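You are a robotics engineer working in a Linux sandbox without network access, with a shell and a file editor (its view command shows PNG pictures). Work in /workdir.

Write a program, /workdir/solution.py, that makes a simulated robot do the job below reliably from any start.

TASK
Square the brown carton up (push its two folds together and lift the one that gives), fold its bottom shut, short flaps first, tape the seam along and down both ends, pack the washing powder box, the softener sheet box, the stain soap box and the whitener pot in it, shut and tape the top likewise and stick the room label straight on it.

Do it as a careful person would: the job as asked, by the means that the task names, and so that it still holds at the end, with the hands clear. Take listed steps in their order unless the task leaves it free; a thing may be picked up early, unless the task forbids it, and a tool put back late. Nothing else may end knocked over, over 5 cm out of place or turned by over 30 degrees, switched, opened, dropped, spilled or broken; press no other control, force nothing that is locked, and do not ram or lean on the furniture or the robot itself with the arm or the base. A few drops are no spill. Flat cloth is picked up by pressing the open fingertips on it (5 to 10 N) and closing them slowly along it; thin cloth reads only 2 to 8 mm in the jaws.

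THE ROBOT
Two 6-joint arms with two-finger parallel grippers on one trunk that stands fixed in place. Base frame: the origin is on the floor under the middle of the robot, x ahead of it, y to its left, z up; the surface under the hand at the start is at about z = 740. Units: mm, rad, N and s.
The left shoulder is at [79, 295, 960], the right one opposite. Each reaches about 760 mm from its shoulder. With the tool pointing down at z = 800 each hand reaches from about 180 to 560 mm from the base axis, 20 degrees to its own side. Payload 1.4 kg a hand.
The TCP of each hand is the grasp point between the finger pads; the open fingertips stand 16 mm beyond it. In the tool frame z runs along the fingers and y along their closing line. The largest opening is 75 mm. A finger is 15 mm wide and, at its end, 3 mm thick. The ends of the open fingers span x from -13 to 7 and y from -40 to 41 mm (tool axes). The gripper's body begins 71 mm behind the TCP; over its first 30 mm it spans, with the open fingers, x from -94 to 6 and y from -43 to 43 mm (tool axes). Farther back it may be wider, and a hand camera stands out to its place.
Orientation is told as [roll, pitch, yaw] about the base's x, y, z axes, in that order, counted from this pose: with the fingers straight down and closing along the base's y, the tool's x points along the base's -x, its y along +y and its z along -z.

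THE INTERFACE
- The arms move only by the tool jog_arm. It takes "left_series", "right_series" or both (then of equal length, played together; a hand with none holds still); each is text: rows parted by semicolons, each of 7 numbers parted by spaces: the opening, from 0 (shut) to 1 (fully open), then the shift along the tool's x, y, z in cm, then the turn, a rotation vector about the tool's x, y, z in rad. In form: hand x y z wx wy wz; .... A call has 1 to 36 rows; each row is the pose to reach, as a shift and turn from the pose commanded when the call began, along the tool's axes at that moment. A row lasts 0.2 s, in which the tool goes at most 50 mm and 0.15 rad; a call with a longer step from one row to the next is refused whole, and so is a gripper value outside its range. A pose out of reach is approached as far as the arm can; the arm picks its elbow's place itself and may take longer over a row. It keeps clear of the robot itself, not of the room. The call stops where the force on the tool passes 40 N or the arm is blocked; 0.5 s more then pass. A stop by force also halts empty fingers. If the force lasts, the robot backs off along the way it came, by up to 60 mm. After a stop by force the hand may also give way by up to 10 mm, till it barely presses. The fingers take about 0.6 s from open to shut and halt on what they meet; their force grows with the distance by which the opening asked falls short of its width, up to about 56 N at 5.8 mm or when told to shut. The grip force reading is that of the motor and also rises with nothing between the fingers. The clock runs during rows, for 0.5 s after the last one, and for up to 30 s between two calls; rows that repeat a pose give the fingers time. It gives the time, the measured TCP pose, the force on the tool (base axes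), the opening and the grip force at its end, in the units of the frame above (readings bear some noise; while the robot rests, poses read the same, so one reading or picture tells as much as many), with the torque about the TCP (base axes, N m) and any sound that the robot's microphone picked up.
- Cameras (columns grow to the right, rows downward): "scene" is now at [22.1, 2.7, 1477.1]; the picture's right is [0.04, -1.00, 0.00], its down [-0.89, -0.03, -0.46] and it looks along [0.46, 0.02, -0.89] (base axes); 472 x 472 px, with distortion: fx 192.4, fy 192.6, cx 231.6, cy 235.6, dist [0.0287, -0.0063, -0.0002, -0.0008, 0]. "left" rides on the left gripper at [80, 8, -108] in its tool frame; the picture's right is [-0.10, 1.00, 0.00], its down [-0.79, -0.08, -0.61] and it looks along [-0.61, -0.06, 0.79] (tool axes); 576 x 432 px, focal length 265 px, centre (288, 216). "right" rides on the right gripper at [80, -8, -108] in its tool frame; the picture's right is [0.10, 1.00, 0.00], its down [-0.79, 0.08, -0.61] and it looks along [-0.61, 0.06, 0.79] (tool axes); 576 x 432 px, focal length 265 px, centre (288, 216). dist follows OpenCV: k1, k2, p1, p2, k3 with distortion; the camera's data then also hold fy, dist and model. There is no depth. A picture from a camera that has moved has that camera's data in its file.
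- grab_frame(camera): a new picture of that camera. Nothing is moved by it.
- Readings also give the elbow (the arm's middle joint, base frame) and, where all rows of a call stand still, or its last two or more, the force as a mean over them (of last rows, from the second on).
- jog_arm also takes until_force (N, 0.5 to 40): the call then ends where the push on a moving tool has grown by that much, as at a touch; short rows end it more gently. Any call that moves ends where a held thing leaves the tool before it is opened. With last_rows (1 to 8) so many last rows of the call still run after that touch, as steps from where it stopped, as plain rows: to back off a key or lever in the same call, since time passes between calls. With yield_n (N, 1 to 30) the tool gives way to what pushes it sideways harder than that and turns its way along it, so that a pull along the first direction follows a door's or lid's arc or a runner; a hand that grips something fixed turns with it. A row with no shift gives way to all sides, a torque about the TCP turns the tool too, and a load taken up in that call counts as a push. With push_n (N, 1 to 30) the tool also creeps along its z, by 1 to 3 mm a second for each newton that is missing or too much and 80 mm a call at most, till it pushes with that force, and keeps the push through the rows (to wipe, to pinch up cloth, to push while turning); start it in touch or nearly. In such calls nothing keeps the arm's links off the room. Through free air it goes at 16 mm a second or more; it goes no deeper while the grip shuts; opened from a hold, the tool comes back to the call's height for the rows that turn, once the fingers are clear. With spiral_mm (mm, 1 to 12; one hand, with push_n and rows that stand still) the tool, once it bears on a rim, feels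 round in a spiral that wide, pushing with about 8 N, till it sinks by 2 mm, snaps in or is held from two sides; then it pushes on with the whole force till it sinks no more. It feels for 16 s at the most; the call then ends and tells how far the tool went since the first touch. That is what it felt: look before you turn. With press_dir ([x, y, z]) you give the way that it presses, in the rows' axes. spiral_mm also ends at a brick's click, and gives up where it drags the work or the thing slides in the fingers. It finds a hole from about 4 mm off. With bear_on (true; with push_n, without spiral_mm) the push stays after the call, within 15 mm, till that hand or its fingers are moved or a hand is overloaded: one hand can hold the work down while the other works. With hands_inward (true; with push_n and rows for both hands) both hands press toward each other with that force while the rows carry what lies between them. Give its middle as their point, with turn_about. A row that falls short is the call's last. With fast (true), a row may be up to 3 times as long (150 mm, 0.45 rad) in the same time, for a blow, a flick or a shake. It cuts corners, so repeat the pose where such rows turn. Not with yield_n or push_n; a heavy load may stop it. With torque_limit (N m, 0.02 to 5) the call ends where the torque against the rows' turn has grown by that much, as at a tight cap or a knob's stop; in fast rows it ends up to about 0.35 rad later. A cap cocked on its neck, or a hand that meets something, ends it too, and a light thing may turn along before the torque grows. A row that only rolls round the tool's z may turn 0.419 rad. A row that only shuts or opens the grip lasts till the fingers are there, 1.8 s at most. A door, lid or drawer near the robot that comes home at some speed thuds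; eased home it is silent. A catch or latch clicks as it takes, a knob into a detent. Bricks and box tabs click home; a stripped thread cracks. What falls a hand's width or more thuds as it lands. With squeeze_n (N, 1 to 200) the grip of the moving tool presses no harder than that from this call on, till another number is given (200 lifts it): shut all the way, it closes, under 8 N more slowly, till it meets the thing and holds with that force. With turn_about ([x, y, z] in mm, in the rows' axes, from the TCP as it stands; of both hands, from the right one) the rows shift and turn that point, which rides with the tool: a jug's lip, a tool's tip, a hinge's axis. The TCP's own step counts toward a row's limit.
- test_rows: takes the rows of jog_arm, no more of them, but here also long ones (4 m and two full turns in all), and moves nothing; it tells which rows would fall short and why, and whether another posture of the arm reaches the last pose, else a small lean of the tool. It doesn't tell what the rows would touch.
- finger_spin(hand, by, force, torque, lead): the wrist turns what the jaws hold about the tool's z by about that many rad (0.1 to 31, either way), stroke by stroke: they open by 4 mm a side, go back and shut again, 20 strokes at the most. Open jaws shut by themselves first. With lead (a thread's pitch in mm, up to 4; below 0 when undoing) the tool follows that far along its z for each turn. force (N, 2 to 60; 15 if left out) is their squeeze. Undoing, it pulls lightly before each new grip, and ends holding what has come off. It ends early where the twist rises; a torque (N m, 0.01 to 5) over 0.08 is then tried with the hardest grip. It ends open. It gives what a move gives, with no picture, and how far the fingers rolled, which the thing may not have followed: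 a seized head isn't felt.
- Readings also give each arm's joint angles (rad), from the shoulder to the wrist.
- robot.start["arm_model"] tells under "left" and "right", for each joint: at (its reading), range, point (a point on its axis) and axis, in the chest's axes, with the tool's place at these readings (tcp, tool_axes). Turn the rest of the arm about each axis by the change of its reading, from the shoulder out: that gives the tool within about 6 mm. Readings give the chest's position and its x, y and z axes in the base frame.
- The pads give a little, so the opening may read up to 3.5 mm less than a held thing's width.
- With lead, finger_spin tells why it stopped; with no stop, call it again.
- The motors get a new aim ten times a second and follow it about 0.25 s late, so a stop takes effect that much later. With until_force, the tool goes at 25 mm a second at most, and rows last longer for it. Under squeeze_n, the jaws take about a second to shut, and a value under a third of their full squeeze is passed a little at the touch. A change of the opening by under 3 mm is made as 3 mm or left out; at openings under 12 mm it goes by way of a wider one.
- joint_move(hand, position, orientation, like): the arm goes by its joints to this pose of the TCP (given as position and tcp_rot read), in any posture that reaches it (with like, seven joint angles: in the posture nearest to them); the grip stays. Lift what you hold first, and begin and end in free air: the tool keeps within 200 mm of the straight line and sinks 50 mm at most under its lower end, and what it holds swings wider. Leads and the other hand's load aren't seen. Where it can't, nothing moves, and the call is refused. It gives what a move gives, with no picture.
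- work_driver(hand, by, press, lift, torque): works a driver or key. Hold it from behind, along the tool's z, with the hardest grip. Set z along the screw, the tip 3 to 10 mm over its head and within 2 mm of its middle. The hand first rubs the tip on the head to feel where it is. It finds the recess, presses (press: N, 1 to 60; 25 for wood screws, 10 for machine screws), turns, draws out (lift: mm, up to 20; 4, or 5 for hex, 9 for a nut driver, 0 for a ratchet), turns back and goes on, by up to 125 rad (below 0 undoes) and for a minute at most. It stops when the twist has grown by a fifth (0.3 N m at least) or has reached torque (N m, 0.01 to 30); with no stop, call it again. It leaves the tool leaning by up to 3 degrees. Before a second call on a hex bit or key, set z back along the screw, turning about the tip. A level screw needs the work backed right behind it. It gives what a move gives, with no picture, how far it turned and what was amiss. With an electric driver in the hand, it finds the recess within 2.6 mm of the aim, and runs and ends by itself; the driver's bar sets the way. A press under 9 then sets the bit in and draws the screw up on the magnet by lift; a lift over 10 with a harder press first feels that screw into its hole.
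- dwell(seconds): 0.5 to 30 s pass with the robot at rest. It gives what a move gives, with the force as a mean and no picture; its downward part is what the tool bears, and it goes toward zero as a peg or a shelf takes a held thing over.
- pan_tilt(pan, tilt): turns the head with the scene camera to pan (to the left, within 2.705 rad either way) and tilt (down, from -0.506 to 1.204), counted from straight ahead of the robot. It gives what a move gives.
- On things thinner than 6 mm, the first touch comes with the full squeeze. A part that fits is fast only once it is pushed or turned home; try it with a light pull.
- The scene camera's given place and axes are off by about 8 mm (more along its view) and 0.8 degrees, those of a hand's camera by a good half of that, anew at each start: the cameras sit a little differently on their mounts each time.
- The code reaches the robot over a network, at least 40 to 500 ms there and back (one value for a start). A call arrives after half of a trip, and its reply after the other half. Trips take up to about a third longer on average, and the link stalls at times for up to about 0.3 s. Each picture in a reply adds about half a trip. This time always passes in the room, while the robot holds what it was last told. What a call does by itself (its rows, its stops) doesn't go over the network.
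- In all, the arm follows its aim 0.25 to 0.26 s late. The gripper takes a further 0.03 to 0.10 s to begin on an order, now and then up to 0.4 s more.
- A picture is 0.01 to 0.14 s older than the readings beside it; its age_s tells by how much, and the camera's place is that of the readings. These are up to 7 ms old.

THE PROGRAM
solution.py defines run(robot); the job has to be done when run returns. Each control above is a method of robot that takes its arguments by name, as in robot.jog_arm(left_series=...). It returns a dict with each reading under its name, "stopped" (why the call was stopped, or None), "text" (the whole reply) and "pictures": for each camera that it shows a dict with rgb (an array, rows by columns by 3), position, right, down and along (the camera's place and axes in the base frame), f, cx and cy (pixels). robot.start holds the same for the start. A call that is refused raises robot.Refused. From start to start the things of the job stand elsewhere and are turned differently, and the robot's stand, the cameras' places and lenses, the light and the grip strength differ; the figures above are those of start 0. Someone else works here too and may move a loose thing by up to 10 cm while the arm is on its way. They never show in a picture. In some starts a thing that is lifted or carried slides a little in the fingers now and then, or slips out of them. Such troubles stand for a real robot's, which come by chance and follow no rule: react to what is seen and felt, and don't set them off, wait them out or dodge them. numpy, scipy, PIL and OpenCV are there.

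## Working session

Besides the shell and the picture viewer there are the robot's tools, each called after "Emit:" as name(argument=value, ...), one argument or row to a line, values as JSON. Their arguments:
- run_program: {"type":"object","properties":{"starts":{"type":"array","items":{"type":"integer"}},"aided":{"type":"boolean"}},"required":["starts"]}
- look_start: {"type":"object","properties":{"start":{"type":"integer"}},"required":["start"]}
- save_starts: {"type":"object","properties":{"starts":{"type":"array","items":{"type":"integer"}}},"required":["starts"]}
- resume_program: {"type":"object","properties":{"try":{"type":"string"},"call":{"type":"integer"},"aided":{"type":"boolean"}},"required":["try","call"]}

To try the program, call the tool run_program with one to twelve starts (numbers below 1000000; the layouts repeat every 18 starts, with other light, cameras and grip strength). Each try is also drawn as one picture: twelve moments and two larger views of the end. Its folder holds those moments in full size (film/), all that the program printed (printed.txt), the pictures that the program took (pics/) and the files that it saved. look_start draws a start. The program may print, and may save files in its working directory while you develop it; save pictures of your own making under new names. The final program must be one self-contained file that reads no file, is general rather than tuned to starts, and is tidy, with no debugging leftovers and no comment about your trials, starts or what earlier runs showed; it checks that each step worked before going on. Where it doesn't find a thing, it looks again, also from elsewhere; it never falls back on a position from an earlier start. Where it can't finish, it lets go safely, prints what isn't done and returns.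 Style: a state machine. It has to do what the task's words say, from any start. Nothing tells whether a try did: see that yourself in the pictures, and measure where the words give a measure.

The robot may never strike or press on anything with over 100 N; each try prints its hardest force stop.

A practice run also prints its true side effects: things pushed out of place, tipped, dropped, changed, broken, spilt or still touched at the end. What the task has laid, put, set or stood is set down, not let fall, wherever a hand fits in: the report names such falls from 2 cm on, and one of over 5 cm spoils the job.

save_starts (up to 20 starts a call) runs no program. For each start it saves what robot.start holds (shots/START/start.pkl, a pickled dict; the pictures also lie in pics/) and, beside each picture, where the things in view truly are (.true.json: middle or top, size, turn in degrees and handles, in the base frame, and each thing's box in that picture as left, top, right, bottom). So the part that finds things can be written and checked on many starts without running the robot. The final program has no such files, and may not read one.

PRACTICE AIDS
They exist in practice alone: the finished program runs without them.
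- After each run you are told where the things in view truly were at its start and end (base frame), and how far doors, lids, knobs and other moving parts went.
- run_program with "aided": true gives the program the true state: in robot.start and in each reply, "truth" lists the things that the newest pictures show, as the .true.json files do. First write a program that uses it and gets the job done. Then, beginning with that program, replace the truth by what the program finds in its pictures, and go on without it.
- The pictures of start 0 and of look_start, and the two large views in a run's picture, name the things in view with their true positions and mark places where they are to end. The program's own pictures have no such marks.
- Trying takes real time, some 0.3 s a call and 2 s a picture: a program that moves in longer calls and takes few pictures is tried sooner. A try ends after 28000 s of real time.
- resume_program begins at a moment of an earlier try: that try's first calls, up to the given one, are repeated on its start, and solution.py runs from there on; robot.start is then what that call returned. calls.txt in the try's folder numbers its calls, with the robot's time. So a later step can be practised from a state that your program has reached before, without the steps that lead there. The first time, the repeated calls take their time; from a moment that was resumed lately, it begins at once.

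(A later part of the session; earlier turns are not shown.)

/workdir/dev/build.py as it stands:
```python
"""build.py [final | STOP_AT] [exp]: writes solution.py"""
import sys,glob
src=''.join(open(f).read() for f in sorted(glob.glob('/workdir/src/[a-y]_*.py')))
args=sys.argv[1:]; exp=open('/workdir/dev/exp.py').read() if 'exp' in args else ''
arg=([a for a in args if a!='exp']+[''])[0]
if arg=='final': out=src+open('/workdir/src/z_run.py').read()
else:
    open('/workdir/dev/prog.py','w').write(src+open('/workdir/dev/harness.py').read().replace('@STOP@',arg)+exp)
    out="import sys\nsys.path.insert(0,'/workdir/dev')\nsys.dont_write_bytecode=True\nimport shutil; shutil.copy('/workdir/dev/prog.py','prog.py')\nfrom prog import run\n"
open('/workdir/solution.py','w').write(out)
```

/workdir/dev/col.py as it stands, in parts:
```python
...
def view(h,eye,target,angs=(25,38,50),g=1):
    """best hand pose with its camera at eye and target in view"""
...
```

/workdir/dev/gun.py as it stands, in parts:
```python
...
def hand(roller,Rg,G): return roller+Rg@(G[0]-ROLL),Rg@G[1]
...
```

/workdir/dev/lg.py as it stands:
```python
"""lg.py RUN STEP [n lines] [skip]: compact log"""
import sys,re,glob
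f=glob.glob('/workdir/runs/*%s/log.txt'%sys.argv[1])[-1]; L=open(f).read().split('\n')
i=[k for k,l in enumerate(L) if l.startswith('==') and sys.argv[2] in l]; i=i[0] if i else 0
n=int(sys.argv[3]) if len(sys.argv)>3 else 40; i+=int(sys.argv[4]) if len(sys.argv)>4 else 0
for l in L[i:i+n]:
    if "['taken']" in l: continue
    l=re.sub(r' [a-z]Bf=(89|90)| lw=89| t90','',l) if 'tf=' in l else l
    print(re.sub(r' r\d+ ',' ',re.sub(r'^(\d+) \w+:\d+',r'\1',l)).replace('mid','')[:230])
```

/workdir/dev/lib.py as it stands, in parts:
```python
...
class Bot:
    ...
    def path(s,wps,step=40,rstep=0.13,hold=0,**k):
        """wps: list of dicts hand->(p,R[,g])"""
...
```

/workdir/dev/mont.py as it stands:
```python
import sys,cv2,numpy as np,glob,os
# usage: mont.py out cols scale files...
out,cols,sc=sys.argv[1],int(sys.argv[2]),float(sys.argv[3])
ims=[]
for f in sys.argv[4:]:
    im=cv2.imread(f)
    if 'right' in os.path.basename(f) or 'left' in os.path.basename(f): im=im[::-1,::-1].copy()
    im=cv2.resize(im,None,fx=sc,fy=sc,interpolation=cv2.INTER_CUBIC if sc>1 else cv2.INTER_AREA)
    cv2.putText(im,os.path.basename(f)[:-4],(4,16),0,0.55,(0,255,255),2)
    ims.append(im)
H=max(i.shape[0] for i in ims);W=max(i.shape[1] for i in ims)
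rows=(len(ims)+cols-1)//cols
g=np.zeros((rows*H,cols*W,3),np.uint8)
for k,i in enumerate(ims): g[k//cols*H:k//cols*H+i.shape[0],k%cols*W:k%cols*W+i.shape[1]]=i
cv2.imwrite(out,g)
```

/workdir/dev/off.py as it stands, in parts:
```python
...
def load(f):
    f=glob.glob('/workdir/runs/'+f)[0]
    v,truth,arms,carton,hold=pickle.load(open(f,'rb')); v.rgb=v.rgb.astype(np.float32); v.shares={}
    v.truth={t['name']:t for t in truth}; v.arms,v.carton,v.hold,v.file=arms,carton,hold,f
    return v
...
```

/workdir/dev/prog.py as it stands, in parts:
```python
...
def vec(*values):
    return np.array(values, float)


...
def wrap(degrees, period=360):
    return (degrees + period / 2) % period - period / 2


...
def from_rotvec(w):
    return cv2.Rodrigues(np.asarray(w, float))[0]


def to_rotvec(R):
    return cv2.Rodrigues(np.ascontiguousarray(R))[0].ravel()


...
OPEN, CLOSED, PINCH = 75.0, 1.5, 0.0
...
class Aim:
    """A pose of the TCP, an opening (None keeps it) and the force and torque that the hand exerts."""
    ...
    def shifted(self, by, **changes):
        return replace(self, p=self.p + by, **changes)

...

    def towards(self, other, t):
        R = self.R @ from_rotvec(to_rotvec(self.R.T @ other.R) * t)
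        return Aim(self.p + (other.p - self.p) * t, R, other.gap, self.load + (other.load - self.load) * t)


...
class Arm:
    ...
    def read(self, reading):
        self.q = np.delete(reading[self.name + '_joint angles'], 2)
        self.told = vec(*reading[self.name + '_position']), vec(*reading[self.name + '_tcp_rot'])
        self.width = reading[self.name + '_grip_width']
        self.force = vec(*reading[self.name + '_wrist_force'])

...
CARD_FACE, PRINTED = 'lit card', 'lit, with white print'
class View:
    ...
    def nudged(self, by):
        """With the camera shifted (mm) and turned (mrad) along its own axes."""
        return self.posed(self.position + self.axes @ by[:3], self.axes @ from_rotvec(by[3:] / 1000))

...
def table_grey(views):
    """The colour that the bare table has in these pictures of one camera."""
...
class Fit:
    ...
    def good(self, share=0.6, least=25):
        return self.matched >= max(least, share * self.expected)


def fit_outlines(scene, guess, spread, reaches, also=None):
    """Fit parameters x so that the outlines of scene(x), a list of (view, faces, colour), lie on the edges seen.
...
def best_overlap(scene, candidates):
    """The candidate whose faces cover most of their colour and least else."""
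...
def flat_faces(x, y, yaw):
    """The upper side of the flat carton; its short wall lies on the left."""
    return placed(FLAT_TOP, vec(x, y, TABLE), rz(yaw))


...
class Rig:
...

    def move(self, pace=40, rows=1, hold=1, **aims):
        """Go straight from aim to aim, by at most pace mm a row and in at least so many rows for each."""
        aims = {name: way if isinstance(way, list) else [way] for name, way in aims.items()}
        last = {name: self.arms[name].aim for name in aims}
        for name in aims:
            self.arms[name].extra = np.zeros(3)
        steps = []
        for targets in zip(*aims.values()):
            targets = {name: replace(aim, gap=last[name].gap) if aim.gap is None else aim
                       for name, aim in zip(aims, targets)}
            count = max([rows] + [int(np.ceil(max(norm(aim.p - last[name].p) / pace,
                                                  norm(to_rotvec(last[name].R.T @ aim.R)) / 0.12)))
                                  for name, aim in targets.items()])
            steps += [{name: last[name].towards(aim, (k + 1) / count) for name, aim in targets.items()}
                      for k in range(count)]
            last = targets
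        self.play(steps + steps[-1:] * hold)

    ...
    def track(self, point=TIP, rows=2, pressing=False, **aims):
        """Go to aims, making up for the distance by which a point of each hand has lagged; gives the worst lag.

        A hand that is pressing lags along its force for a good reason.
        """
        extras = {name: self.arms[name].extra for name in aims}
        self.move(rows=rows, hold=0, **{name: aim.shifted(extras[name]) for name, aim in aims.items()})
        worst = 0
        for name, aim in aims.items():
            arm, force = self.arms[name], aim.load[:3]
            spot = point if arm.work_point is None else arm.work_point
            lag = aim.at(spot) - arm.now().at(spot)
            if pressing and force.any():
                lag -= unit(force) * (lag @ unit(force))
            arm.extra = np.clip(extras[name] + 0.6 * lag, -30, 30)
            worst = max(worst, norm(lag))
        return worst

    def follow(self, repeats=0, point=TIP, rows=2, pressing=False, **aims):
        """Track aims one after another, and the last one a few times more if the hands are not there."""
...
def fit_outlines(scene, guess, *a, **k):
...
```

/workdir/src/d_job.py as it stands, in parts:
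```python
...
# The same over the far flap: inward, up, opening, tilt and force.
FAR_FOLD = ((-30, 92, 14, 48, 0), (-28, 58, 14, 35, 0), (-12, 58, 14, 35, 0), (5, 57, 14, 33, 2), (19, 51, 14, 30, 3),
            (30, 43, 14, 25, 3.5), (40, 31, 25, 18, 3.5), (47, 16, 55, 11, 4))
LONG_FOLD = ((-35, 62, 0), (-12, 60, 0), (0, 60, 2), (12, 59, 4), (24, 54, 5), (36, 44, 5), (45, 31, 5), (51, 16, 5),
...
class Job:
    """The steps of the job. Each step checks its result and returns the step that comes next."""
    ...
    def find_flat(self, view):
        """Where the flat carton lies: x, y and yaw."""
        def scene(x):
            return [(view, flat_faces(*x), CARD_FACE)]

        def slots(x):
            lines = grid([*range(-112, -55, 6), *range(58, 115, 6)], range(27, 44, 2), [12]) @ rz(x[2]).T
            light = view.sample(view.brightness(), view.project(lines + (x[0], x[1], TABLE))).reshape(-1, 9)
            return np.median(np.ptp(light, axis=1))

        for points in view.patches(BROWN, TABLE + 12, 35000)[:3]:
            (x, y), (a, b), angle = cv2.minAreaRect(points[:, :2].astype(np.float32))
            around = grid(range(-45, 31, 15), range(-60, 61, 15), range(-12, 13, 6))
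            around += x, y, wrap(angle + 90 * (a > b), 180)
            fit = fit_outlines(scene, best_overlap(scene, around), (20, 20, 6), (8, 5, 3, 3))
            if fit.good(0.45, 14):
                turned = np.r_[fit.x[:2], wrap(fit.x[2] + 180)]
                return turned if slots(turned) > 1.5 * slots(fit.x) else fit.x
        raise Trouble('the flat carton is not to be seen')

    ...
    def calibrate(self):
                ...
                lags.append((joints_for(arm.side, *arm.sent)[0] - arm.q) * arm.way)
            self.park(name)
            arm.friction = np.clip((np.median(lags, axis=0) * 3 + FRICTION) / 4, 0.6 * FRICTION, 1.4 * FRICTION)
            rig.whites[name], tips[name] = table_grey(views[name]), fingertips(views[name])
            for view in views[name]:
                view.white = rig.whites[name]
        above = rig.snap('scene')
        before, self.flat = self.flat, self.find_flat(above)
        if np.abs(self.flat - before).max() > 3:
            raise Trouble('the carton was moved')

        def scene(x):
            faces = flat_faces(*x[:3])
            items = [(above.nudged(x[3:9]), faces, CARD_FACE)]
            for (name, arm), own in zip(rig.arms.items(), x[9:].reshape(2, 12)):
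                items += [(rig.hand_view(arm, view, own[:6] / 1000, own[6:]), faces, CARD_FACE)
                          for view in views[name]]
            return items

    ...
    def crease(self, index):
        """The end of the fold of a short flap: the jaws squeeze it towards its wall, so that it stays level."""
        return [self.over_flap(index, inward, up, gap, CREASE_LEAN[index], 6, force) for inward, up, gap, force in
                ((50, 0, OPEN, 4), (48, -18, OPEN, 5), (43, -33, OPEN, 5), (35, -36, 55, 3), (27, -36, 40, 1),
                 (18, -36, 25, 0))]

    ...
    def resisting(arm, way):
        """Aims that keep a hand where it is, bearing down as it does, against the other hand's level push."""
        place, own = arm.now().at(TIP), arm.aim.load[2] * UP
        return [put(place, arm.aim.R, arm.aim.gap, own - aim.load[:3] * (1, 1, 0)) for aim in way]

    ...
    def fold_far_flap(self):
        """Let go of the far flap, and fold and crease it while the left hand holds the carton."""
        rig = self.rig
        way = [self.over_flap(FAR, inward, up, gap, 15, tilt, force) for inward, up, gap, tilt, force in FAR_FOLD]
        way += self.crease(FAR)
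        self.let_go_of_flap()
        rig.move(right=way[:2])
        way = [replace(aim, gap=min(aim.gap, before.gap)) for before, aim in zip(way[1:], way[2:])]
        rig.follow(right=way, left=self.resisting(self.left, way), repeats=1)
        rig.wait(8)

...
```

```bash
cd /workdir && grep -n "def fold_short_flaps" -A32 runs/086_start9/prog.py | cut -c1-170; grep -n "def over_flap" -A16 runs/086_start9/prog.py | cut -c1-170;  python dev/lg.py 086_start9 fold_short_flaps 36 16
```

```text
1236:    def fold_short_flaps(self):
1237-        """Fold the near flap while the right hand holds the far one, then the far one while the left hand holds."""
1238-        rig, carton = self.rig, self.carton
1239-        hold = self.right.aim.slack()
1240-        rig.travel([LOW_THINGS] + carton.panels(), left=self.over_flap(NEAR, -35, 62, OPEN, 35))
1241-        way = [self.over_flap(NEAR, inward, up, OPEN, lean, 6, force) for inward, up, lean, force in
1242-               ((-8, 58, 35, 0), (8, 57, 33, 2), (20, 54, 31, 3), (32, 47, 29, 4), (43, 34, 27, 4), (50, 17, 25, 4))]
1243-        way += self.crease(NEAR)
1244-        rig.follow(left=way, right=self.resisting(self.right, way), repeats=1)
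1245-        rig.wait(1)
1246-        rig.move(rows=3, right=replace(hold, gap=30))
1247-        rig.move(right=[self.flap_pinch(carton, 30).shifted(-75 * hold.R[:, 2]),
1248-                        self.over_flap(FAR, -30, 92, 14, 15, 48), self.over_flap(FAR, -28, 58, 14, 15, 35)])
1249-        way = [self.over_flap(FAR, *station) for station in
1250-               ((-12, 58, 14, 15, 35, 0), (5, 57, 14, 15, 33, 2), (20, 54, 14, 15, 30, 3), (32, 47, 14, 15, 25, 4),
1251-                (43, 34, 14, 15, 18, 4), (50, 17, 45, 15, 11, 4))]
1252-        way += self.crease(FAR)
1253-        rig.follow(right=way, left=self.resisting(self.left, way), repeats=1)
1254-        rig.wait(3)
1255-        ends = dict(left=NEAR, right=FAR)
1256-        rig.move(rows=4, **{name: self.over_flap(index, 46, -35, OPEN, CREASE_LEAN[index])
1257-                            for name, index in ends.items()})
1258-        rig.move(pace=25, hold=0, **{name: [self.over_flap(index, 53, 25, OPEN, CREASE_LEAN[index]),
1259-                                            self.over_flap(index, 70, 95, OPEN, CREASE_LEAN[index] + 3, 42)]
1260-                                     for name, index in ends.items()})
1261-        self.carton = replace(carton, upper=(88, 88, 0, 0))
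1262-        self.stand_back()
1263-        self.carton, fit = self.see_carton([rig.snap('scene')], self.carton, (20, 20, 10, 8))
1264-        return self.fold_long_flaps
1265-
1266-    def fold_long_flaps(self):
1267-        """Push both long flaps shut with a fingertip each."""
1268-        rig, carton = self.rig, self.carton
1217:    def over_flap(self, index, inward, up, gap, lean, tilt=6, force=0):
1218-        """One finger at a point over a short flap, the other one towards the outside of the wall."""
1219-        carton, side = self.carton, 1 if index == NEAR else -1
1220-        R = carton.R @ ry(-lean) @ rx(-side * tilt) @ tool(0, 0, -90 * side)
1221-        return put(carton.flap_point(index, inward, up, (42 - 0.5 * max(0, tilt - 6)) * side), R, gap,
1222-                   force * carton.flap_push(index, inward, up), finger(gap))
1223-
1224-    def crease(self, index):
1225-        """The end of the fold of a short flap: the jaws squeeze it towards its wall, so that it stays level."""
1226-        return [self.over_flap(index, inward, up, gap, CREASE_LEAN[index], 6, force) for inward, up, gap, force in
1227-                ((53, 0, OPEN, 4), (51, -18, OPEN, 5), (46, -35, OPEN, 5), (36, -36, 55, 3), (27, -36, 40, 1),
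1228-                 (20, -36, 28, 0))]
1229-
1230-    @staticmethod
1231-    def resisting(arm, way):
1232-        """Aims that keep a hand where it is against the other hand's level push along a way."""
1233-        place = arm.now().at(TIP)
== 142 take_gun clock 280
   fit see_gun:1290 [ 321.5 -374.1   -0.5] 85 / 110 (384,-46,864) y-178 t90 bBf=51 fBf=51 lBf=89 lw=87 rBf=92
145 r[243,-390,830] e[-2,1,-1] w75 F3 (384,-46,864) y-178 t90 fBf=51 lBf=89 lw=87 rBf=92
   fit see_gun:1290 [ 318.8 -376.1    1.9] 69 / 228 (384,-46,864) y-178 t90 fBf=51 lBf=89 lw=87 rBf=92
TROUBLE the tape gun is not where it was
```

```bash
cd /workdir && grep -n "fold_shor" runs/086_start9/log.txt | sed -n 17,34p | cut -c1-200 | sed 's/ r[0-9]* / /g'; ls runs/114_start16/*.jpg runs/114_start16/pics | head -30; python dev/mont.py tmp/a.png 2 1 runs/114_start16/fit*.jpg
```

```text
runs/114_start16/fit_005_01_find_flat.jpg
runs/114_start16/fit_038_02_find_flat.jpg

runs/114_start16/pics:
000_left.json
000_left.png
000_right.json
000_right.png
000_scene.json
000_scene.png
006_scene.json
006_scene.png
009_left.json
009_left.png
011_left.json
011_left.png
014_left.json
014_left.png
016_left.json
016_left.png
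019_left.json
019_left.png
021_left.json
021_left.png
024_left.json
024_left.png
030_right.json
030_right.png
032_right.json
032_right.png
```

View /workdir/tmp/a.png

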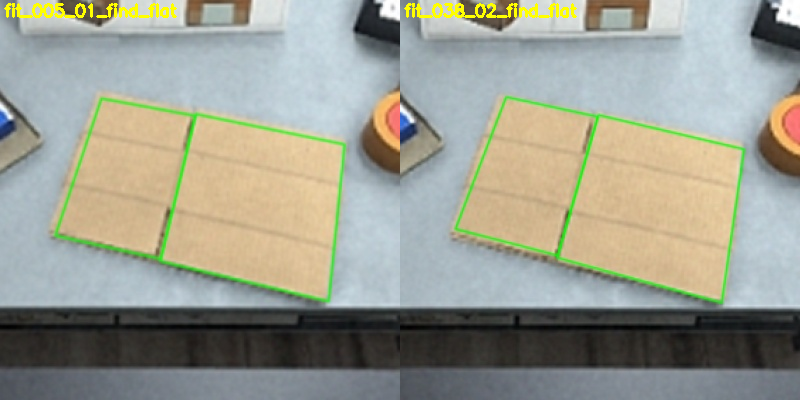

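```bash
cd /workdir && python - <<'E'
s=open('src/d_job.py').read()
s=s.replace('''FAR_FOLD = ((-30, 92, 14, 48, 0), (-28, 58, 14, 35, 0), (-12, 58, 14, 35, 0), (5, 57, 14, 33, 2), (19, 51, 14, 30, 3),
            (30, 43, 14, 25, 3.5), (40, 31, 25, 18, 3.5), (47, 16, 55, 11, 4))''','''FAR_FOLD = ((-30, 92, 14, 48, 0), (-28, 58, 14, 35, 0), (-12, 58, 14, 35, 0), (5, 57, 14, 33, 2), (20, 54, 14, 30, 3),
            (32, 46, 14, 25, 4), (42, 33, 16, 18, 4), (48, 18, 36, 12, 4), (50, 6, 58, 8, 4))''')
s=s.replace('''        way = [replace(aim, gap=min(aim.gap, before.gap)) for before, aim in zip(way[1:], way[2:])]
        rig.follow(right=way, left=self.resisting(self.left, way), repeats=1)''','''        rig.follow(right=way[2:], left=self.resisting(self.left, way[2:]), repeats=1)''')
s=s.replace('''((50, 0, OPEN, 4), (48, -18, OPEN, 5), (43, -33, OPEN, 5)''','''((50, -3, OPEN, 4), (48, -18, OPEN, 5), (43, -33, OPEN, 5)''')
s=s.replace('''        def scene(x):
            return [(view, flat_faces(*x), CARD_FACE)]
''','''        def scene(x):
            return [(view.nudged(vec(0, 0, x[3], 0, 0, 0)), flat_faces(*x[:3]), CARD_FACE)]
''')
s=s.replace('''range(-12, 13, 6))
            around += x, y, wrap(angle + 90 * (a > b), 180)
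            fit = fit_outlines(scene, best_overlap(scene, around), (20, 20, 6), (8, 5, 3, 3))
            if fit.good(0.45, 14):
                turned = np.r_[fit.x[:2], wrap(fit.x[2] + 180)]
                return turned if slots(turned) > 1.5 * slots(fit.x) else fit.x''','''range(-12, 13, 6), [0])
            around += x, y, wrap(angle + 90 * (a > b), 180), 0
            fit = fit_outlines(scene, best_overlap(scene, around), (20, 20, 6, 8), (8, 5, 3, 3))
            if fit.good(0.45, 14):
                turned = np.r_[fit.x[:2], wrap(fit.x[2] + 180)]
                return turned if slots(turned) > 1.5 * slots(fit.x) else fit.x[:3]''')
s=s.replace("if np.abs(self.flat - before).max() > 3:","if (np.abs(self.flat - before) > (8, 8, 4)).any():")
open('src/d_job.py','w').write(s)
s=open('src/c_rig.py').read()
s=s.replace('''        self.move(rows=rows, hold=0, **{name: aim.shifted(extras[name]) for name, aim in aims.items()})
''','''        self.move(rows=rows, hold=0, gliding=True, **{name: aim.shifted(extras[name]) for name, aim in aims.items()})
''')
s=s.replace('''    def move(self, pace=40, rows=1, hold=1, **aims):
        """Go straight from aim to aim, by at most pace mm a row and in at least so many rows for each."""''','''    def move(self, pace=40, rows=1, hold=1, gliding=False, **aims):
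        """Go straight from aim to aim, by at most pace mm a row and in at least so many rows for each.

        The jaws go to their new opening at once or, gliding, along with the hand.
        """''')
s=s.replace("last[name].towards(aim, (k + 1) / count) for name, aim in targets.items()}","last[name].towards(aim, (k + 1) / count, gliding) for name, aim in targets.items()}")
open('src/c_rig.py','w').write(s)
s=open('src/a_core.py').read()
s=s.replace('''    def towards(self, other, t):
        R = self.R @ from_rotvec(to_rotvec(self.R.T @ other.R) * t)
        return Aim(self.p + (other.p - self.p) * t, R, other.gap, self.load + (other.load - self.load) * t)''','''    def towards(self, other, t, gliding=False):
        R = self.R @ from_rotvec(to_rotvec(self.R.T @ other.R) * t)
        gap = self.gap + (other.gap - self.gap) * t if gliding else other.gap
        return Aim(self.p + (other.p - self.p) * t, R, gap, self.load + (other.load - self.load) * t)''')
open('src/a_core.py','w').write(s)
E
python dev/build.py; FROM=fold_short_flaps python dev/dry2.py 4 | cut -c1-200 | awk '!s[$1]++ || /plan|TROUBLE/' | tail -25
python - <<'E'
import sys,pickle,os; os.environ['DRY']=''; sys.path.insert(0,'dev'); os.chdir('/workdir')
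import prog; from prog import *
prog.fit_outlines=prog._fit
import glob
for r in ('114_start16','114_start4','114_start1','114_start13'):
    for f in sorted(glob.glob(f'runs/{r}/view_*scene.pkl'))[:2]:
        v=pickle.load(open(f,'rb'))[0]; v.rgb=v.rgb.astype(np.float32); v.shares={}; v.white=table_grey([v])
        print(r,f[-14:],Job.find_flat(None,v))
E
```

```text
    plan take_uppe:1249 ['right'] spare -2
    fold_long:1385 arms 42
    leave_lon:1391 arms 53
    tape_seam:1616 arms 47
    bend_near:1718 l ik -0.03@15/17 [0.74, 0.69, 0.97, 1.56, 1.41, -1.09]
    fold_long:1893 arms 51
    fold_long:1894 arms 44
    fold_long:1895 arms 52
    fold_long:1899 arms 53
    hover:1535 r room 2
get_ready@0 calibrate@5 place_flat@39 open_carton@48 stand_up@74 square_up@81 fold_short_flaps@91 fold_long_flaps@126 take_gun@139 tape_far_end@157 tape_seam@176 tape_near_end@202 lay_gun_down@219 tip
114_start16 _005_scene.pkl [ 439.4 -117.9  -14.7]
114_start16 _038_scene.pkl [ 440.3 -118.6  -15.2]
114_start4 _005_scene.pkl [ 305.5 -106.   -19.7]
114_start4 _040_scene.pkl [ 305.7 -106.1  -19.5]
114_start1 _005_scene.pkl [ 439.  -136.8    7.7]
114_start1 _038_scene.pkl [ 439.2 -136.7    7.6]
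114_start13 _006_scene.pkl [390.5 -69.9  -1.8]
114_start13 _039_scene.pkl [390.2 -70.1  -1.6]
```

Emit:
run_program(
  starts=[1,4,9,16],
  aided=true,
)

```text
start 1: the program ran to its end; ended at 293 s after 140 calls; force stops 0; side effects: kit carton back bottom is still touched; kit carton front bottom is still touched; picture: runs/115_start1/film.png
truly, at the start (base frame, mm): washing powder box middle [496.0, 240.0, 760.0], turned -41.0 degrees; brown carton inside top [380.0, -67.0, 818.0], turned -83.0 degrees; softener sheet box middle [551.0, 305.0, 757.0], turned -41.0 degrees; stain soap box middle [577.0, 402.0, 757.0], turned -41.0 degrees; whitener pot middle [643.0, 346.0, 764.0], turned -41.0 degrees; room label middle [680.0, -435.0, 815.0], turned -94.0 degrees; brown carton left bottom flap middle [336.0, -37.0, 748.0], turned to 0.0 degrees (shut 90.0, open 0.0); brown carton front bottom flap middle [337.0, -72.0, 742.0], turned to 0.0 degrees (shut 90.0, open 0.0); brown carton left wall middle [418.0, -27.0, 748.0], turned to 2.0 degrees (shut 90.0, open 0.0); brown carton back bottom flap middle [355.0, -221.0, 751.0], turned to 0.0 degrees (shut 90.0, open 0.0); brown carton back wall middle [441.0, -210.0, 751.0], turned to 178.0 degrees (shut 90.0, open 0.0); brown carton left top flap middle [499.0, -16.0, 748.0], turned to 0.0 degrees (shut 90.0, open 0.0); brown carton front top flap middle [508.0, -50.0, 742.0], turned to 0.0 degrees (shut 90.0, open 0.0); brown carton back top flap middle [527.0, -199.0, 751.0], turned to 0.0 degrees (shut 90.0, open 0.0); goods tray middle [553.0, 307.0, 746.0], turned -41.0 degrees; red tape gun middle [457.0, -474.0, 769.0], turned 4.0 degrees
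truly, at the end (base frame, mm): brown carton middle [404.0, 51.0, 864.0], turned -178.0 degrees; washing powder box middle [496.0, 240.0, 760.0], turned -41.0 degrees; brown carton inside top [406.0, -26.0, 906.0], turned -178.0 degrees; softener sheet box middle [551.0, 305.0, 757.0], turned -41.0 degrees; room label middle [680.0, -435.0, 815.0], turned -94.0 degrees; brown carton front bottom flap middle [404.0, 49.0, 950.0], turned to 2.2 degrees (shut 90.0, open 0.0); brown carton back bottom flap middle [403.0, -101.0, 950.0], turned to 3.2 degrees (shut 90.0, open 0.0); brown carton back wall middle [403.0, -103.0, 864.0], turned to 91.9 degrees (shut 90.0, open 0.0); brown carton right bottom flap middle [330.0, -29.0, 907.0], turned to 92.0 degrees (shut 90.0, open 0.0); brown carton left bottom flap middle [504.0, -23.0, 945.0], turned to 17.2 degrees (shut 90.0, open 0.0); brown carton left wall middle [515.0, -23.0, 864.0], turned to 88.1 degrees (shut 90.0, open 0.0); brown carton right wall middle [292.0, -29.0, 864.0], turned to 88.1 degrees (shut 90.0, open 0.0); brown carton back top flap middle [403.0, -102.0, 778.0], turned to 1.0 degrees (shut 90.0, open 0.0); brown carton front top flap middle [404.0, 50.0, 778.0], turned to 0.8 degrees (shut 90.0, open 0.0); brown carton left top flap middle [515.0, -23.0, 782.0], turned to 0.0 degrees (shut 90.0, open 0.0); brown carton right top flap middle [292.0, -29.0, 782.0], turned to 1.1 degrees (shut 90.0, open 0.0)
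truly, parts that move: brown carton left bottom flap turns from 90 (shut) to 0 (open) degrees: 0 at the start, -19.2 to 38.8 on the way, 17.2 at the end; brown carton front bottom flap turns from 90 (shut) to 0 (open) degrees: 0 at the start, -14.2 to 2.4 on the way, 2.2 at the end; brown carton left wall turns from 90 (shut) to 0 (open) degrees: 2 at the start, 2 to 135 on the way, 88.1 at the end; brown carton back bottom flap turns from 90 (shut) to 0 (open) degrees: 0 at the start, 0 to 3.2 on the way, 3.2 at the end; brown carton back wall turns from 90 (shut) to 0 (open) degrees: 178 at the start, 45 to 178 on the way, 91.9 at the end; brown carton left top flap turns from 90 (shut) to 0 (open) degrees: 0 at the start, 0 to 0 on the way, 0 at the end; brown carton front top flap turns from 90 (shut) to 0 (open) degrees: 0 at the start, -0.3 to 2.1 on the way, 0.8 at the end; brown carton back top flap turns from 90 (shut) to 0 (open) degrees: 0 at the start, 0 to 1 on the way, 1 at the end
fold_long_flaps: something is in the way of a hand
TROUBLE 140 fold_long_flaps something is in the way of a hand mid(403,-26,864) y-178 t90 bBf=3 lBf=17 lw=88 rBf=92
get_ready@0 calibrate@5 place_flat@38 open_carton@54 stand_up@78 square_up@85 fold_short_flaps@95 fold_long_flaps@135 end@140 clock 293 real 373 mid(403,-26,864) y-178 t90 bBf=3 lBf=17 lw=88 rBf=92

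start 4: the program ran to its end; ended at 245 s after 126 calls; force stops 0; side effects: kit carton right is still touched; kit carton left bottom is still touched; kit carton right bottom is still touched; picture: runs/115_start4/film.png
truly, at the start (base frame, mm): brown carton middle [338.0, -48.0, 742.0], turned -110.0 degrees; washing powder box middle [328.0, 229.0, 760.0], turned 9.0 degrees; brown carton inside top [299.0, -34.0, 818.0], turned -110.0 degrees; softener sheet box middle [315.0, 313.0, 757.0], turned 9.0 degrees; stain soap box middle [259.0, 397.0, 757.0], turned 9.0 degrees; whitener pot middle [344.0, 410.0, 764.0], turned 9.0 degrees; room label middle [580.0, -457.0, 815.0], turned -79.0 degrees; brown carton left wall middle [350.0, -15.0, 748.0], turned to 2.0 degrees (shut 90.0, open 0.0); brown carton back wall middle [287.0, -189.0, 751.0], turned to 178.0 degrees (shut 90.0, open 0.0); brown carton front bottom flap middle [257.0, -19.0, 742.0], turned to 0.0 degrees (shut 90.0, open 0.0); brown carton left bottom flap middle [273.0, 13.0, 748.0], turned to 0.0 degrees (shut 90.0, open 0.0); brown carton front top flap middle [419.0, -78.0, 742.0], turned to 0.0 degrees (shut 90.0, open 0.0); brown carton left top flap middle [428.0, -43.0, 748.0], turned to 0.0 degrees (shut 90.0, open 0.0); brown carton back bottom flap middle [206.0, -160.0, 751.0], turned to 0.0 degrees (shut 90.0, open 0.0); brown carton back top flap middle [368.0, -219.0, 751.0], turned to 0.0 degrees (shut 90.0, open 0.0); goods tray middle [315.0, 316.0, 746.0], turned 9.0 degrees
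truly, at the end (base frame, mm): brown carton middle [392.0, 17.0, 864.0], turned 171.0 degrees; brown carton inside top [380.0, -59.0, 906.0], turned 171.0 degrees; room label middle [580.0, -457.0, 815.0], turned -79.0 degrees; brown carton right bottom flap middle [280.0, -44.0, 874.0], turned to 154.9 degrees (shut 90.0, open 0.0); brown carton right wall middle [264.0, -41.0, 864.0], turned to 85.6 degrees (shut 90.0, open 0.0); brown carton left bottom flap middle [451.0, -67.0, 923.0], turned to 68.0 degrees (shut 90.0, open 0.0); brown carton left wall middle [485.0, -75.0, 864.0], turned to 85.6 degrees (shut 90.0, open 0.0); brown carton right top flap middle [265.0, -41.0, 782.0], turned to 1.1 degrees (shut 90.0, open 0.0); brown carton front bottom flap middle [392.0, 20.0, 950.0], turned to -5.0 degrees (shut 90.0, open 0.0); brown carton back bottom flap middle [357.0, -134.0, 950.0], turned to -1.4 degrees (shut 90.0, open 0.0); brown carton back wall middle [357.0, -133.0, 864.0], turned to 94.4 degrees (shut 90.0, open 0.0); brown carton front top flap middle [392.0, 16.0, 778.0], turned to 1.3 degrees (shut 90.0, open 0.0); brown carton left top flap middle [485.0, -75.0, 782.0], turned to 0.0 degrees (shut 90.0, open 0.0); brown carton back top flap middle [357.0, -133.0, 778.0], turned to -0.0 degrees (shut 90.0, open 0.0); carton leaflet middle [664.0, -112.0, 873.0], turned -88.0 degrees; goods tray middle [315.0, 316.0, 746.0], turned 9.0 degrees
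truly, parts that move: brown carton left wall turns from 90 (shut) to 0 (open) degrees: 2 at the start, 2 to 135 on the way, 85.6 at the end; brown carton back wall turns from 90 (shut) to 0 (open) degrees: 178 at the start, 45 to 178 on the way, 94.4 at the end; brown carton front bottom flap turns from 90 (shut) to 0 (open) degrees: 0 at the start, -14.6 to 0 on the way, -5 at the end; brown carton left bottom flap turns from 90 (shut) to 0 (open) degrees: 0 at the start, -18.4 to 68 on the way, 68 at the end; brown carton front top flap turns from 90 (shut) to 0 (open) degrees: 0 at the start, -0.3 to 1.7 on the way, 1.3 at the end; brown carton left top flap turns from 90 (shut) to 0 (open) degrees: 0 at the start, 0 to 0 on the way, 0 at the end; brown carton back bottom flap turns from 90 (shut) to 0 (open) degrees: 0 at the start, -3.5 to 0 on the way, -1.4 at the end; brown carton back top flap turns from 90 (shut) to 0 (open) degrees: 0 at the start, 0 to 0.5 on the way, -0 at the end
fold_short_flaps: something is in the way of a hand
TROUBLE 126 fold_short_flaps something is in the way of a hand mid(374,-58,864) y171 t90 fBf=-5 lBf=68 lw=85 rBf=154
get_ready@0 calibrate@5 place_flat@40 open_carton@57 stand_up@81 square_up@88 fold_short_flaps@98 end@126 clock 245 real 321 mid(374,-58,864) y171 t90 fBf=-5 lBf=68 lw=85 rBf=154

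start 9: the program ran to its end; ended at 641 s after 344 calls; force stops 0; side effects: none; picture: runs/115_start9/film.png
truly, at the start (base frame, mm): brown carton middle [299.0, 5.0, 742.0], turned -90.0 degrees; washing powder box middle [227.0, 293.0, 760.0], turned -71.0 degrees; brown carton inside top [257.0, 5.0, 818.0], turned -90.0 degrees; softener sheet box middle [307.0, 320.0, 757.0], turned -71.0 degrees; stain soap box middle [379.0, 390.0, 757.0], turned -71.0 degrees; whitener pot middle [407.0, 309.0, 764.0], turned -71.0 degrees; room label middle [519.0, -370.0, 815.0], turned -90.0 degrees; brown carton left wall middle [299.0, 40.0, 748.0], turned to 2.0 degrees (shut 90.0, open 0.0); brown carton left bottom flap middle [217.0, 40.0, 748.0], turned to 0.0 degrees (shut 90.0, open 0.0); brown carton front bottom flap middle [213.0, 5.0, 742.0], turned to 0.0 degrees (shut 90.0, open 0.0); brown carton left top flap middle [382.0, 40.0, 748.0], turned to 0.0 degrees (shut 90.0, open 0.0); brown carton front top flap middle [386.0, 5.0, 742.0], turned to 0.0 degrees (shut 90.0, open 0.0); brown carton back wall middle [299.0, -145.0, 751.0], turned to 178.0 degrees (shut 90.0, open 0.0); brown carton back bottom flap middle [213.0, -145.0, 751.0], turned to 0.0 degrees (shut 90.0, open 0.0); brown carton back top flap middle [386.0, -145.0, 751.0], turned to 0.0 degrees (shut 90.0, open 0.0); goods tray middle [310.0, 321.0, 746.0], turned -71.0 degrees
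truly, at the end (base frame, mm): brown carton middle [417.0, 53.0, 790.0], turned -17.0 degrees; washing powder box middle [227.0, 293.0, 760.0], turned -71.0 degrees; brown carton inside top [395.0, -20.0, 748.0], turned -17.0 degrees; softener sheet box middle [307.0, 320.0, 757.0], turned -71.0 degrees; stain soap box middle [379.0, 390.0, 757.0], turned -71.0 degrees; whitener pot middle [407.0, 309.0, 764.0], turned -71.0 degrees; room label middle [519.0, -370.0, 815.0], turned -90.0 degrees; goods tray middle [310.0, 321.0, 746.0], turned -71.0 degrees; red tape gun middle [332.0, -426.0, 786.0], turned 48.0 degrees; brown carton left top flap middle [259.0, 19.0, 855.0], turned to -56.6 degrees (shut 90.0, open 0.0); brown carton left wall middle [289.0, 11.0, 790.0], turned to 88.5 degrees (shut 90.0, open 0.0); brown carton front top flap middle [417.0, 53.0, 876.0], turned to -0.2 degrees (shut 90.0, open 0.0); brown carton left bottom flap middle [326.0, 1.0, 748.0], turned to 94.0 degrees (shut 90.0, open 0.0); brown carton front bottom flap middle [406.0, 17.0, 742.0], turned to 90.5 degrees (shut 90.0, open 0.0); brown carton back bottom flap middle [387.0, -59.0, 742.0], turned to 90.4 degrees (shut 90.0, open 0.0); brown carton back wall middle [376.0, -95.0, 790.0], turned to 91.5 degrees (shut 90.0, open 0.0)
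truly, parts that move: brown carton left wall turns from 90 (shut) to 0 (open) degrees: 2 at the start, 2 to 135 on the way, 88.5 at the end; brown carton left bottom flap turns from 90 (shut) to 0 (open) degrees: 0 at the start, -19.3 to 157 on the way, 94 at the end; brown carton front bottom flap turns from 90 (shut) to 0 (open) degrees: 0 at the start, -14.1 to 90.6 on the way, 90.5 at the end; brown carton left top flap turns from 90 (shut) to 0 (open) degrees: 0 at the start, -99.7 to 1.3 on the way, -56.6 at the end; brown carton front top flap turns from 90 (shut) to 0 (open) degrees: 0 at the start, -0.3 to 2.3 on the way, -0.2 at the end; brown carton back wall turns from 90 (shut) to 0 (open) degrees: 178 at the start, 45 to 178 on the way, 91.5 at the end; brown carton back bottom flap turns from 90 (shut) to 0 (open) degrees: 0 at the start, -1.9 to 90.5 on the way, 90.4 at the end; brown carton back top flap turns from 90 (shut) to 0 (open) degrees: 0 at the start, 0 to 4.5 on the way, 1 at the end
pick_good: something is in the way of a hand
pick_good: something is in the way of a hand
pick_good: something is in the way of a hand
pick_good: something is in the way of a hand
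pick_good: something is in the way of a hand
pick_good: something is in the way of a hand
TROUBLE 344 pick_good something is in the way of a hand mid(396,-21,790) y-17 t90 bBf=90 fBf=90 lBf=94 ltf=-56 lw=88
get_ready@0 calibrate@6 place_flat@40 open_carton@49 stand_up@73 square_up@80 fold_short_flaps@90 fold_long_flaps@131 take_gun@145 tape_far_end@167 tape_seam@189 tape_near_end@217 lay_gun_down@233 tip_over@239 turn_upright@261 bend_near_flap_out@268 pick_good@286 pick_again@294 pick_good@296 pick_again@304 pick_good@306 pick_again@314 pick_good@316 pick_again@324 pick_good@326 pick_again@334 pick_good@336 end@344 clock 641 real 841 mid(396,-21,790) y-17 t90 bBf=90 fBf=90 lBf=94 ltf=-56 lw=88

start 16: the program ran to its end; ended at 267 s after 132 calls; force stops 0; side effects: kit carton right is still touched; kit carton left bottom is still touched; kit carton right bottom is still touched; picture: runs/115_start16/film.png
truly, at the start (base frame, mm): brown carton middle [456.0, -47.0, 742.0], turned -105.0 degrees; washing powder box middle [554.0, 195.0, 760.0], turned 40.0 degrees; brown carton inside top [415.0, -36.0, 818.0], turned -105.0 degrees; softener sheet box middle [499.0, 261.0, 757.0], turned 40.0 degrees; stain soap box middle [408.0, 303.0, 757.0], turned 40.0 degrees; whitener pot middle [474.0, 358.0, 764.0], turned 40.0 degrees; room label middle [721.0, -442.0, 815.0], turned -113.0 degrees; brown carton back bottom flap middle [333.0, -169.0, 751.0], turned to 0.0 degrees (shut 90.0, open 0.0); brown carton front bottom flap middle [373.0, -25.0, 742.0], turned to 0.0 degrees (shut 90.0, open 0.0); brown carton left bottom flap middle [385.0, 8.0, 748.0], turned to 0.0 degrees (shut 90.0, open 0.0); brown carton back wall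 middle [417.0, -192.0, 751.0], turned to 178.0 degrees (shut 90.0, open 0.0); brown carton left wall middle [465.0, -13.0, 748.0], turned to 2.0 degrees (shut 90.0, open 0.0); brown carton back top flap middle [500.0, -214.0, 751.0], turned to 0.0 degrees (shut 90.0, open 0.0); brown carton front top flap middle [539.0, -70.0, 742.0], turned to 0.0 degrees (shut 90.0, open 0.0); brown carton left top flap middle [545.0, -35.0, 748.0], turned to 0.0 degrees (shut 90.0, open 0.0); goods tray middle [497.0, 263.0, 746.0], turned 40.0 degrees
truly, at the end (base frame, mm): brown carton middle [386.0, 36.0, 864.0], turned 179.0 degrees; washing powder box middle [553.0, 196.0, 760.0], turned 40.0 degrees; brown carton inside top [384.0, -41.0, 906.0], turned 179.0 degrees; softener sheet box middle [499.0, 261.0, 757.0], turned 40.0 degrees; stain soap box middle [408.0, 304.0, 757.0], turned 40.0 degrees; whitener pot middle [474.0, 359.0, 764.0], turned 40.0 degrees; room label middle [721.0, -442.0, 815.0], turned -113.0 degrees; brown carton right bottom flap middle [283.0, -40.0, 875.0], turned to 152.8 degrees (shut 90.0, open 0.0); brown carton right wall middle [266.0, -38.0, 865.0], turned to 84.9 degrees (shut 90.0, open 0.0); brown carton left bottom flap middle [459.0, -39.0, 931.0], turned to 53.5 degrees (shut 90.0, open 0.0); brown carton left wall middle [490.0, -43.0, 864.0], turned to 84.9 degrees (shut 90.0, open 0.0); brown carton right top flap middle [266.0, -38.0, 782.0], turned to 1.1 degrees (shut 90.0, open 0.0); brown carton front bottom flap middle [386.0, 38.0, 951.0], turned to -2.9 degrees (shut 90.0, open 0.0); brown carton back bottom flap middle [370.0, -117.0, 951.0], turned to -0.6 degrees (shut 90.0, open 0.0); brown carton front top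 flap middle [385.0, 36.0, 778.0], turned to 0.9 degrees (shut 90.0, open 0.0); brown carton back wall middle [370.0, -117.0, 864.0], turned to 95.1 degrees (shut 90.0, open 0.0)
truly, parts that move: brown carton back bottom flap turns from 90 (shut) to 0 (open) degrees: 0 at the start, -0.6 to 0 on the way, -0.6 at the end; brown carton front bottom flap turns from 90 (shut) to 0 (open) degrees: 0 at the start, -14.3 to 0.1 on the way, -2.9 at the end; brown carton left bottom flap turns from 90 (shut) to 0 (open) degrees: 0 at the start, -18.6 to 53.5 on the way, 53.5 at the end; brown carton back wall turns from 90 (shut) to 0 (open) degrees: 178 at the start, 45 to 178 on the way, 95.1 at the end; brown carton left wall turns from 90 (shut) to 0 (open) degrees: 2 at the start, 2 to 135 on the way, 84.9 at the end; brown carton back top flap turns from 90 (shut) to 0 (open) degrees: 0 at the start, 0 to 0 on the way, -0 at the end; brown carton front top flap turns from 90 (shut) to 0 (open) degrees: 0 at the start, -0.5 to 2.9 on the way, 0.9 at the end; brown carton left top flap turns from 90 (shut) to 0 (open) degrees: 0 at the start, 0 to 0 on the way, 0 at the end
fold_short_flaps: something is in the way of a hand
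TROUBLE 132 fold_short_flaps something is in the way of a hand mid(378,-40,864) y179 t90 fBf=-2 lBf=53 lw=84 rBf=152
get_ready@0 calibrate@5 place_flat@39 open_carton@63 stand_up@87 square_up@94 fold_short_flaps@105 end@132 clock 268 real 342 mid(378,-40,864) y179 t90 fBf=-2 lBf=53 lw=84 rBf=152
```

```bash
cd /workdir && for s in 1 4 16 9; do echo start $s; python dev/lg.py 115_start$s fold_short_flaps 60 | awk '/w30 F/{p=1} p' | head -17 | sed 's/ l\[[^(]*/ /' | cut -c1-120; done; grep -n "fold_shor" runs/085_start4/log.txt | head -0; ls runs | tail -45 | tr '\n' ' '
```

```text
start 1
112 r[513,-9,966] e[1,0,0] w30 F3 (397,-29,867) y-175 t91 lBf=-4 lw=87 rBf=153
113 r[521,-73,1009] e[9,-3,1] w30 F9 (397,-29,867) y-175 t91 lBf=-4 lw=87 rBf=153
114 r[534,-54,969] e[-8,4,-2] w14 F5 (399,-28,867) y-175 t90 lBf=-9 lw=86 rBf=153
115 r[526,-58,962] e[0,0,-9] w14 F13 (399,-29,867) y-175 t91 lBf=-5 lw=86 rBf=153
116 r[507,-61,966] e[-2,-1,-9] w14 F12 (398,-28,868) y-175 t93 lBf=4 lw=84 rBf=153
117 r[494,-64,965] e[0,-3,-10] w14 F13 (397,-30,868) y-176 t92 lBf=12 lw=84 rBf=153
118 r[482,-66,960] e[0,-4,-8] w14 F12 (393,-30,865) y-179 t91 lBf=18 lw=84 rBf=153
119 r[476,-67,954] e[3,-2,-1] w17 F7 (386,-32,864) y-178 t90 lBf=18 lw=84 rBf=153
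120 r[478,-68,939] e[4,0,1] w37 F8 (388,-34,866) y-177 t90 lBf=16 lw=84 rBf=153
121 r[486,-70,921] e[3,2,-5] w58 F11 (394,-33,866) y-177 t90 lBf=10 lw=84 rBf=153
122 r[487,-74,910] e[-4,0,-10] w75 F12 (395,-33,866) y-177 t90 lBf=5 lw=84 rBf=152
123 r[503,-74,903] e[6,0,-7] w75 F8 (394,-33,866) y-176 t90 lBf=5 lw=84 rBf=152
124 r[520,-74,903] e[23,0,9] w75 F11 (394,-33,866) y-176 t90 lw=84 rBf=152
125 r[512,-71,905] e[27,2,26] w55 F13 (393,-33,865) y-177 t90 lBf=12 lw=84 rBf=151
126 r[505,-70,903] e[27,4,40] w40 F14 (394,-33,865) y-177 t90 lBf=24 lw=84 rBf=151
127 r[505,-69,899] e[29,7,51] w25 F16 (398,-33,868) y-177 t90 lBf=38 lw=84 rBf=151
128 r[505,-69,898] e[31,10,50] w25 F14 (398,-33,868) y-177 t90 lBf=38 lw=84 rBf=151
start 4
115 r[500,-18,957] e[0,0,0] w30 F4 (383,-48,869) y-179 t92 lBf=-3 lw=83 rBf=158
116 r[507,-82,994] e[8,-3,-6] w30 F3 (383,-48,869) y-179 t92 lBf=-3 lw=83 rBf=158
117 r[523,-70,978] e[-1,3,7] w14 F7 (384,-48,869) y-179 t92 lBf=-3 lw=83 rBf=158
118 r[516,-75,969] e[7,-3,-2] w14 F11 (382,-47,869) y180 t93 lw=83 rBf=158
119 r[492,-75,968] e[5,-4,-3] w13 F13 (382,-51,865) y177 t90 lBf=13 lw=83 rBf=158
120 r[478,-76,964] e[7,-5,-5] w13 F13 (382,-52,866) y176 t90 lBf=23 lw=83 rBf=158
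121 r[466,-79,959] e[8,-7,-4] w13 F11 (379,-54,865) y175 t90 lBf=32 lw=83 rBf=158
122 r[459,-79,953] e[11,-7,3] w16 F6 (377,-56,864) y174 t90 fBf=-2 lBf=40 lw=83 rBf=158
123 r[458,-81,946] e[9,-6,13] w36 F8 (374,-57,864) y172 t90 fBf=-5 lBf=52 lw=83 rBf=158
124 r[477,-80,937] e[19,-2,21] w58 F9 (374,-57,864) y172 t90 fBf=-4 lBf=60 lw=84 rBf=151
125 r[484,-80,938] e[23,2,36] w74 F13 (374,-57,864) y171 t90 fBf=-5 lBf=62 lw=84 rBf=154
126 r[508,-82,925] e[51,3,51] w74 F18 (374,-58,864) y171 t90 fBf=-5 lBf=68 lw=85 rBf=154
TROUBLE something is in the way of a hand

start 16
121 r[515,-13,960] e[2,1,1] w30 F2 (389,-32,866) y-176 t90 lBf=-3 lw=87 rBf=154
122 r[514,-79,992] e[1,-3,-10] w30 F7 (389,-32,866) y-176 t90 lBf=-3 lw=87 rBf=154
123 r[536,-61,971] e[-4,2,0] w14 F4 (389,-32,866) y-176 t90 lBf=-3 lw=86 rBf=154
124 r[528,-66,967] e[5,-2,-3] w13 F12 (386,-28,866) y-178 t92 lw=85 rBf=154
125 r[504,-67,968] e[1,-3,-4] w13 F12 (385,-30,867) y-179 t92 lBf=11 lw=84 rBf=154
126 r[488,-71,962] e[-2,-7,-8] w13 F10 (383,-34,865) y179 t90 lBf=22 lw=84 rBf=154
127 r[481,-69,958] e[1,-5,-7] w13 F12 (381,-32,864) y178 t90 lBf=27 lw=84 rBf=154
128 r[476,-70,956] e[5,-2,3] w16 F6 (380,-34,864) y179 t90 lBf=32 lw=84 rBf=154
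129 r[483,-73,949] e[12,0,14] w36 F8 (378,-38,864) y179 t90 lBf=42 lw=84 rBf=154
130 r[497,-74,942] e[22,3,26] w57 F9 (377,-40,864) y179 t90 fBf=-3 lBf=48 lw=84 rBf=154
131 r[507,-74,938] e[33,6,40] w74 F13 (377,-40,864) y179 t90 fBf=-3 lBf=53 lw=84 rBf=152
132 r[519,-75,930] e[52,7,58] w74 F14 (378,-40,864) y179 t90 fBf=-2 lBf=53 lw=84 rBf=152
TROUBLE something is in the way of a hand

start 9
108 r[493,-12,956] e[-1,-1,0] w30 F5 (374,-42,867) y-179 t90 lBf=-4 lw=86 rBf=155
109 r[504,-77,993] e[10,-4,-6] w30 F2 (375,-42,867) y-179 t90 lBf=-4 lw=86 rBf=155
110 r[520,-64,972] e[-2,1,1] w14 F2 (375,-42,867) y-179 t90 lBf=-4 lw=86 rBf=155
111 r[512,-66,967] e[6,-1,-4] w14 F13 (372,-40,867) y-180 t91 lw=85 rBf=155
112 r[489,-69,968] e[4,-4,-4] w13 F11 (372,-43,870) y180 t91 lBf=12 lw=83 rBf=156
113 r[472,-71,964] e[1,-6,-6] w13 F12 (371,-45,870) y179 t91 lBf=24 lw=83 rBf=156
114 r[466,-71,959] e[6,-6,-5] w13 F12 (370,-45,867) y178 t91 lBf=28 lw=83 rBf=156
115 r[459,-68,956] e[10,0,5] w16 F6 (365,-43,866) y179 t90 lBf=33 lw=83 rBf=156
116 r[465,-69,949] e[15,6,16] w35 F7 (365,-44,866) y179 t90 fBf=-2 lBf=43 lw=83 rBf=156
117 r[469,-71,942] e[15,10,27] w58 F13 (364,-46,865) y178 t90 fBf=-4 lBf=56 lw=84 rBf=155
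118 r[476,-81,907] e[16,7,10] w75 F5 (368,-52,867) y177 t92 lBf=108 lw=87 rBf=155
119 r[479,-81,898] e[18,5,10] w75 F7 (368,-51,867) y176 t91 lBf=121 lw=87 rBf=154
120 r[484,-80,888] e[20,6,12] w75 F7 (369,-49,866) y177 t90 lBf=134 lw=87 rBf=154
121 r[476,-82,876] e[16,4,7] w55 F8 (376,-50,865) y178 t90 lBf=134 lw=89 rBf=153
122 r[478,-80,881] e[15,4,10] w40 F6 (376,-49,866) y179 t91 lBf=140 lw=87 rBf=153
123 r[481,-79,881] e[15,5,13] w26 F8 (372,-48,865) y178 t90 lBf=155 lw=85 rBf=153
124 r[481,-79,879] e[14,6,13] w26 F5 (372,-47,864) y178 t90 lBf=156 lw=85 rBf=153
082_start0 083_start4 084_start0 084_start4 084_start6 084_start9 085_start4 086_start9 087_start4 088_start4 089_start4 090_start4 091_start4 092_start4 093_start4 094_start4 095_start4 096_start4 097_start4 098_start4 099_start4 100_start4 101_start4 102_start4 103_start4 104_start4 105_start4 106_start4 107_start4 108_start4 109_start4 110_start4 111_start4 112_start4 113_start4 114_start1 114_start13 114_start16 114_start4 114_start7 114_start9 115_start1 115_start16 115_start4 115_start9 
```

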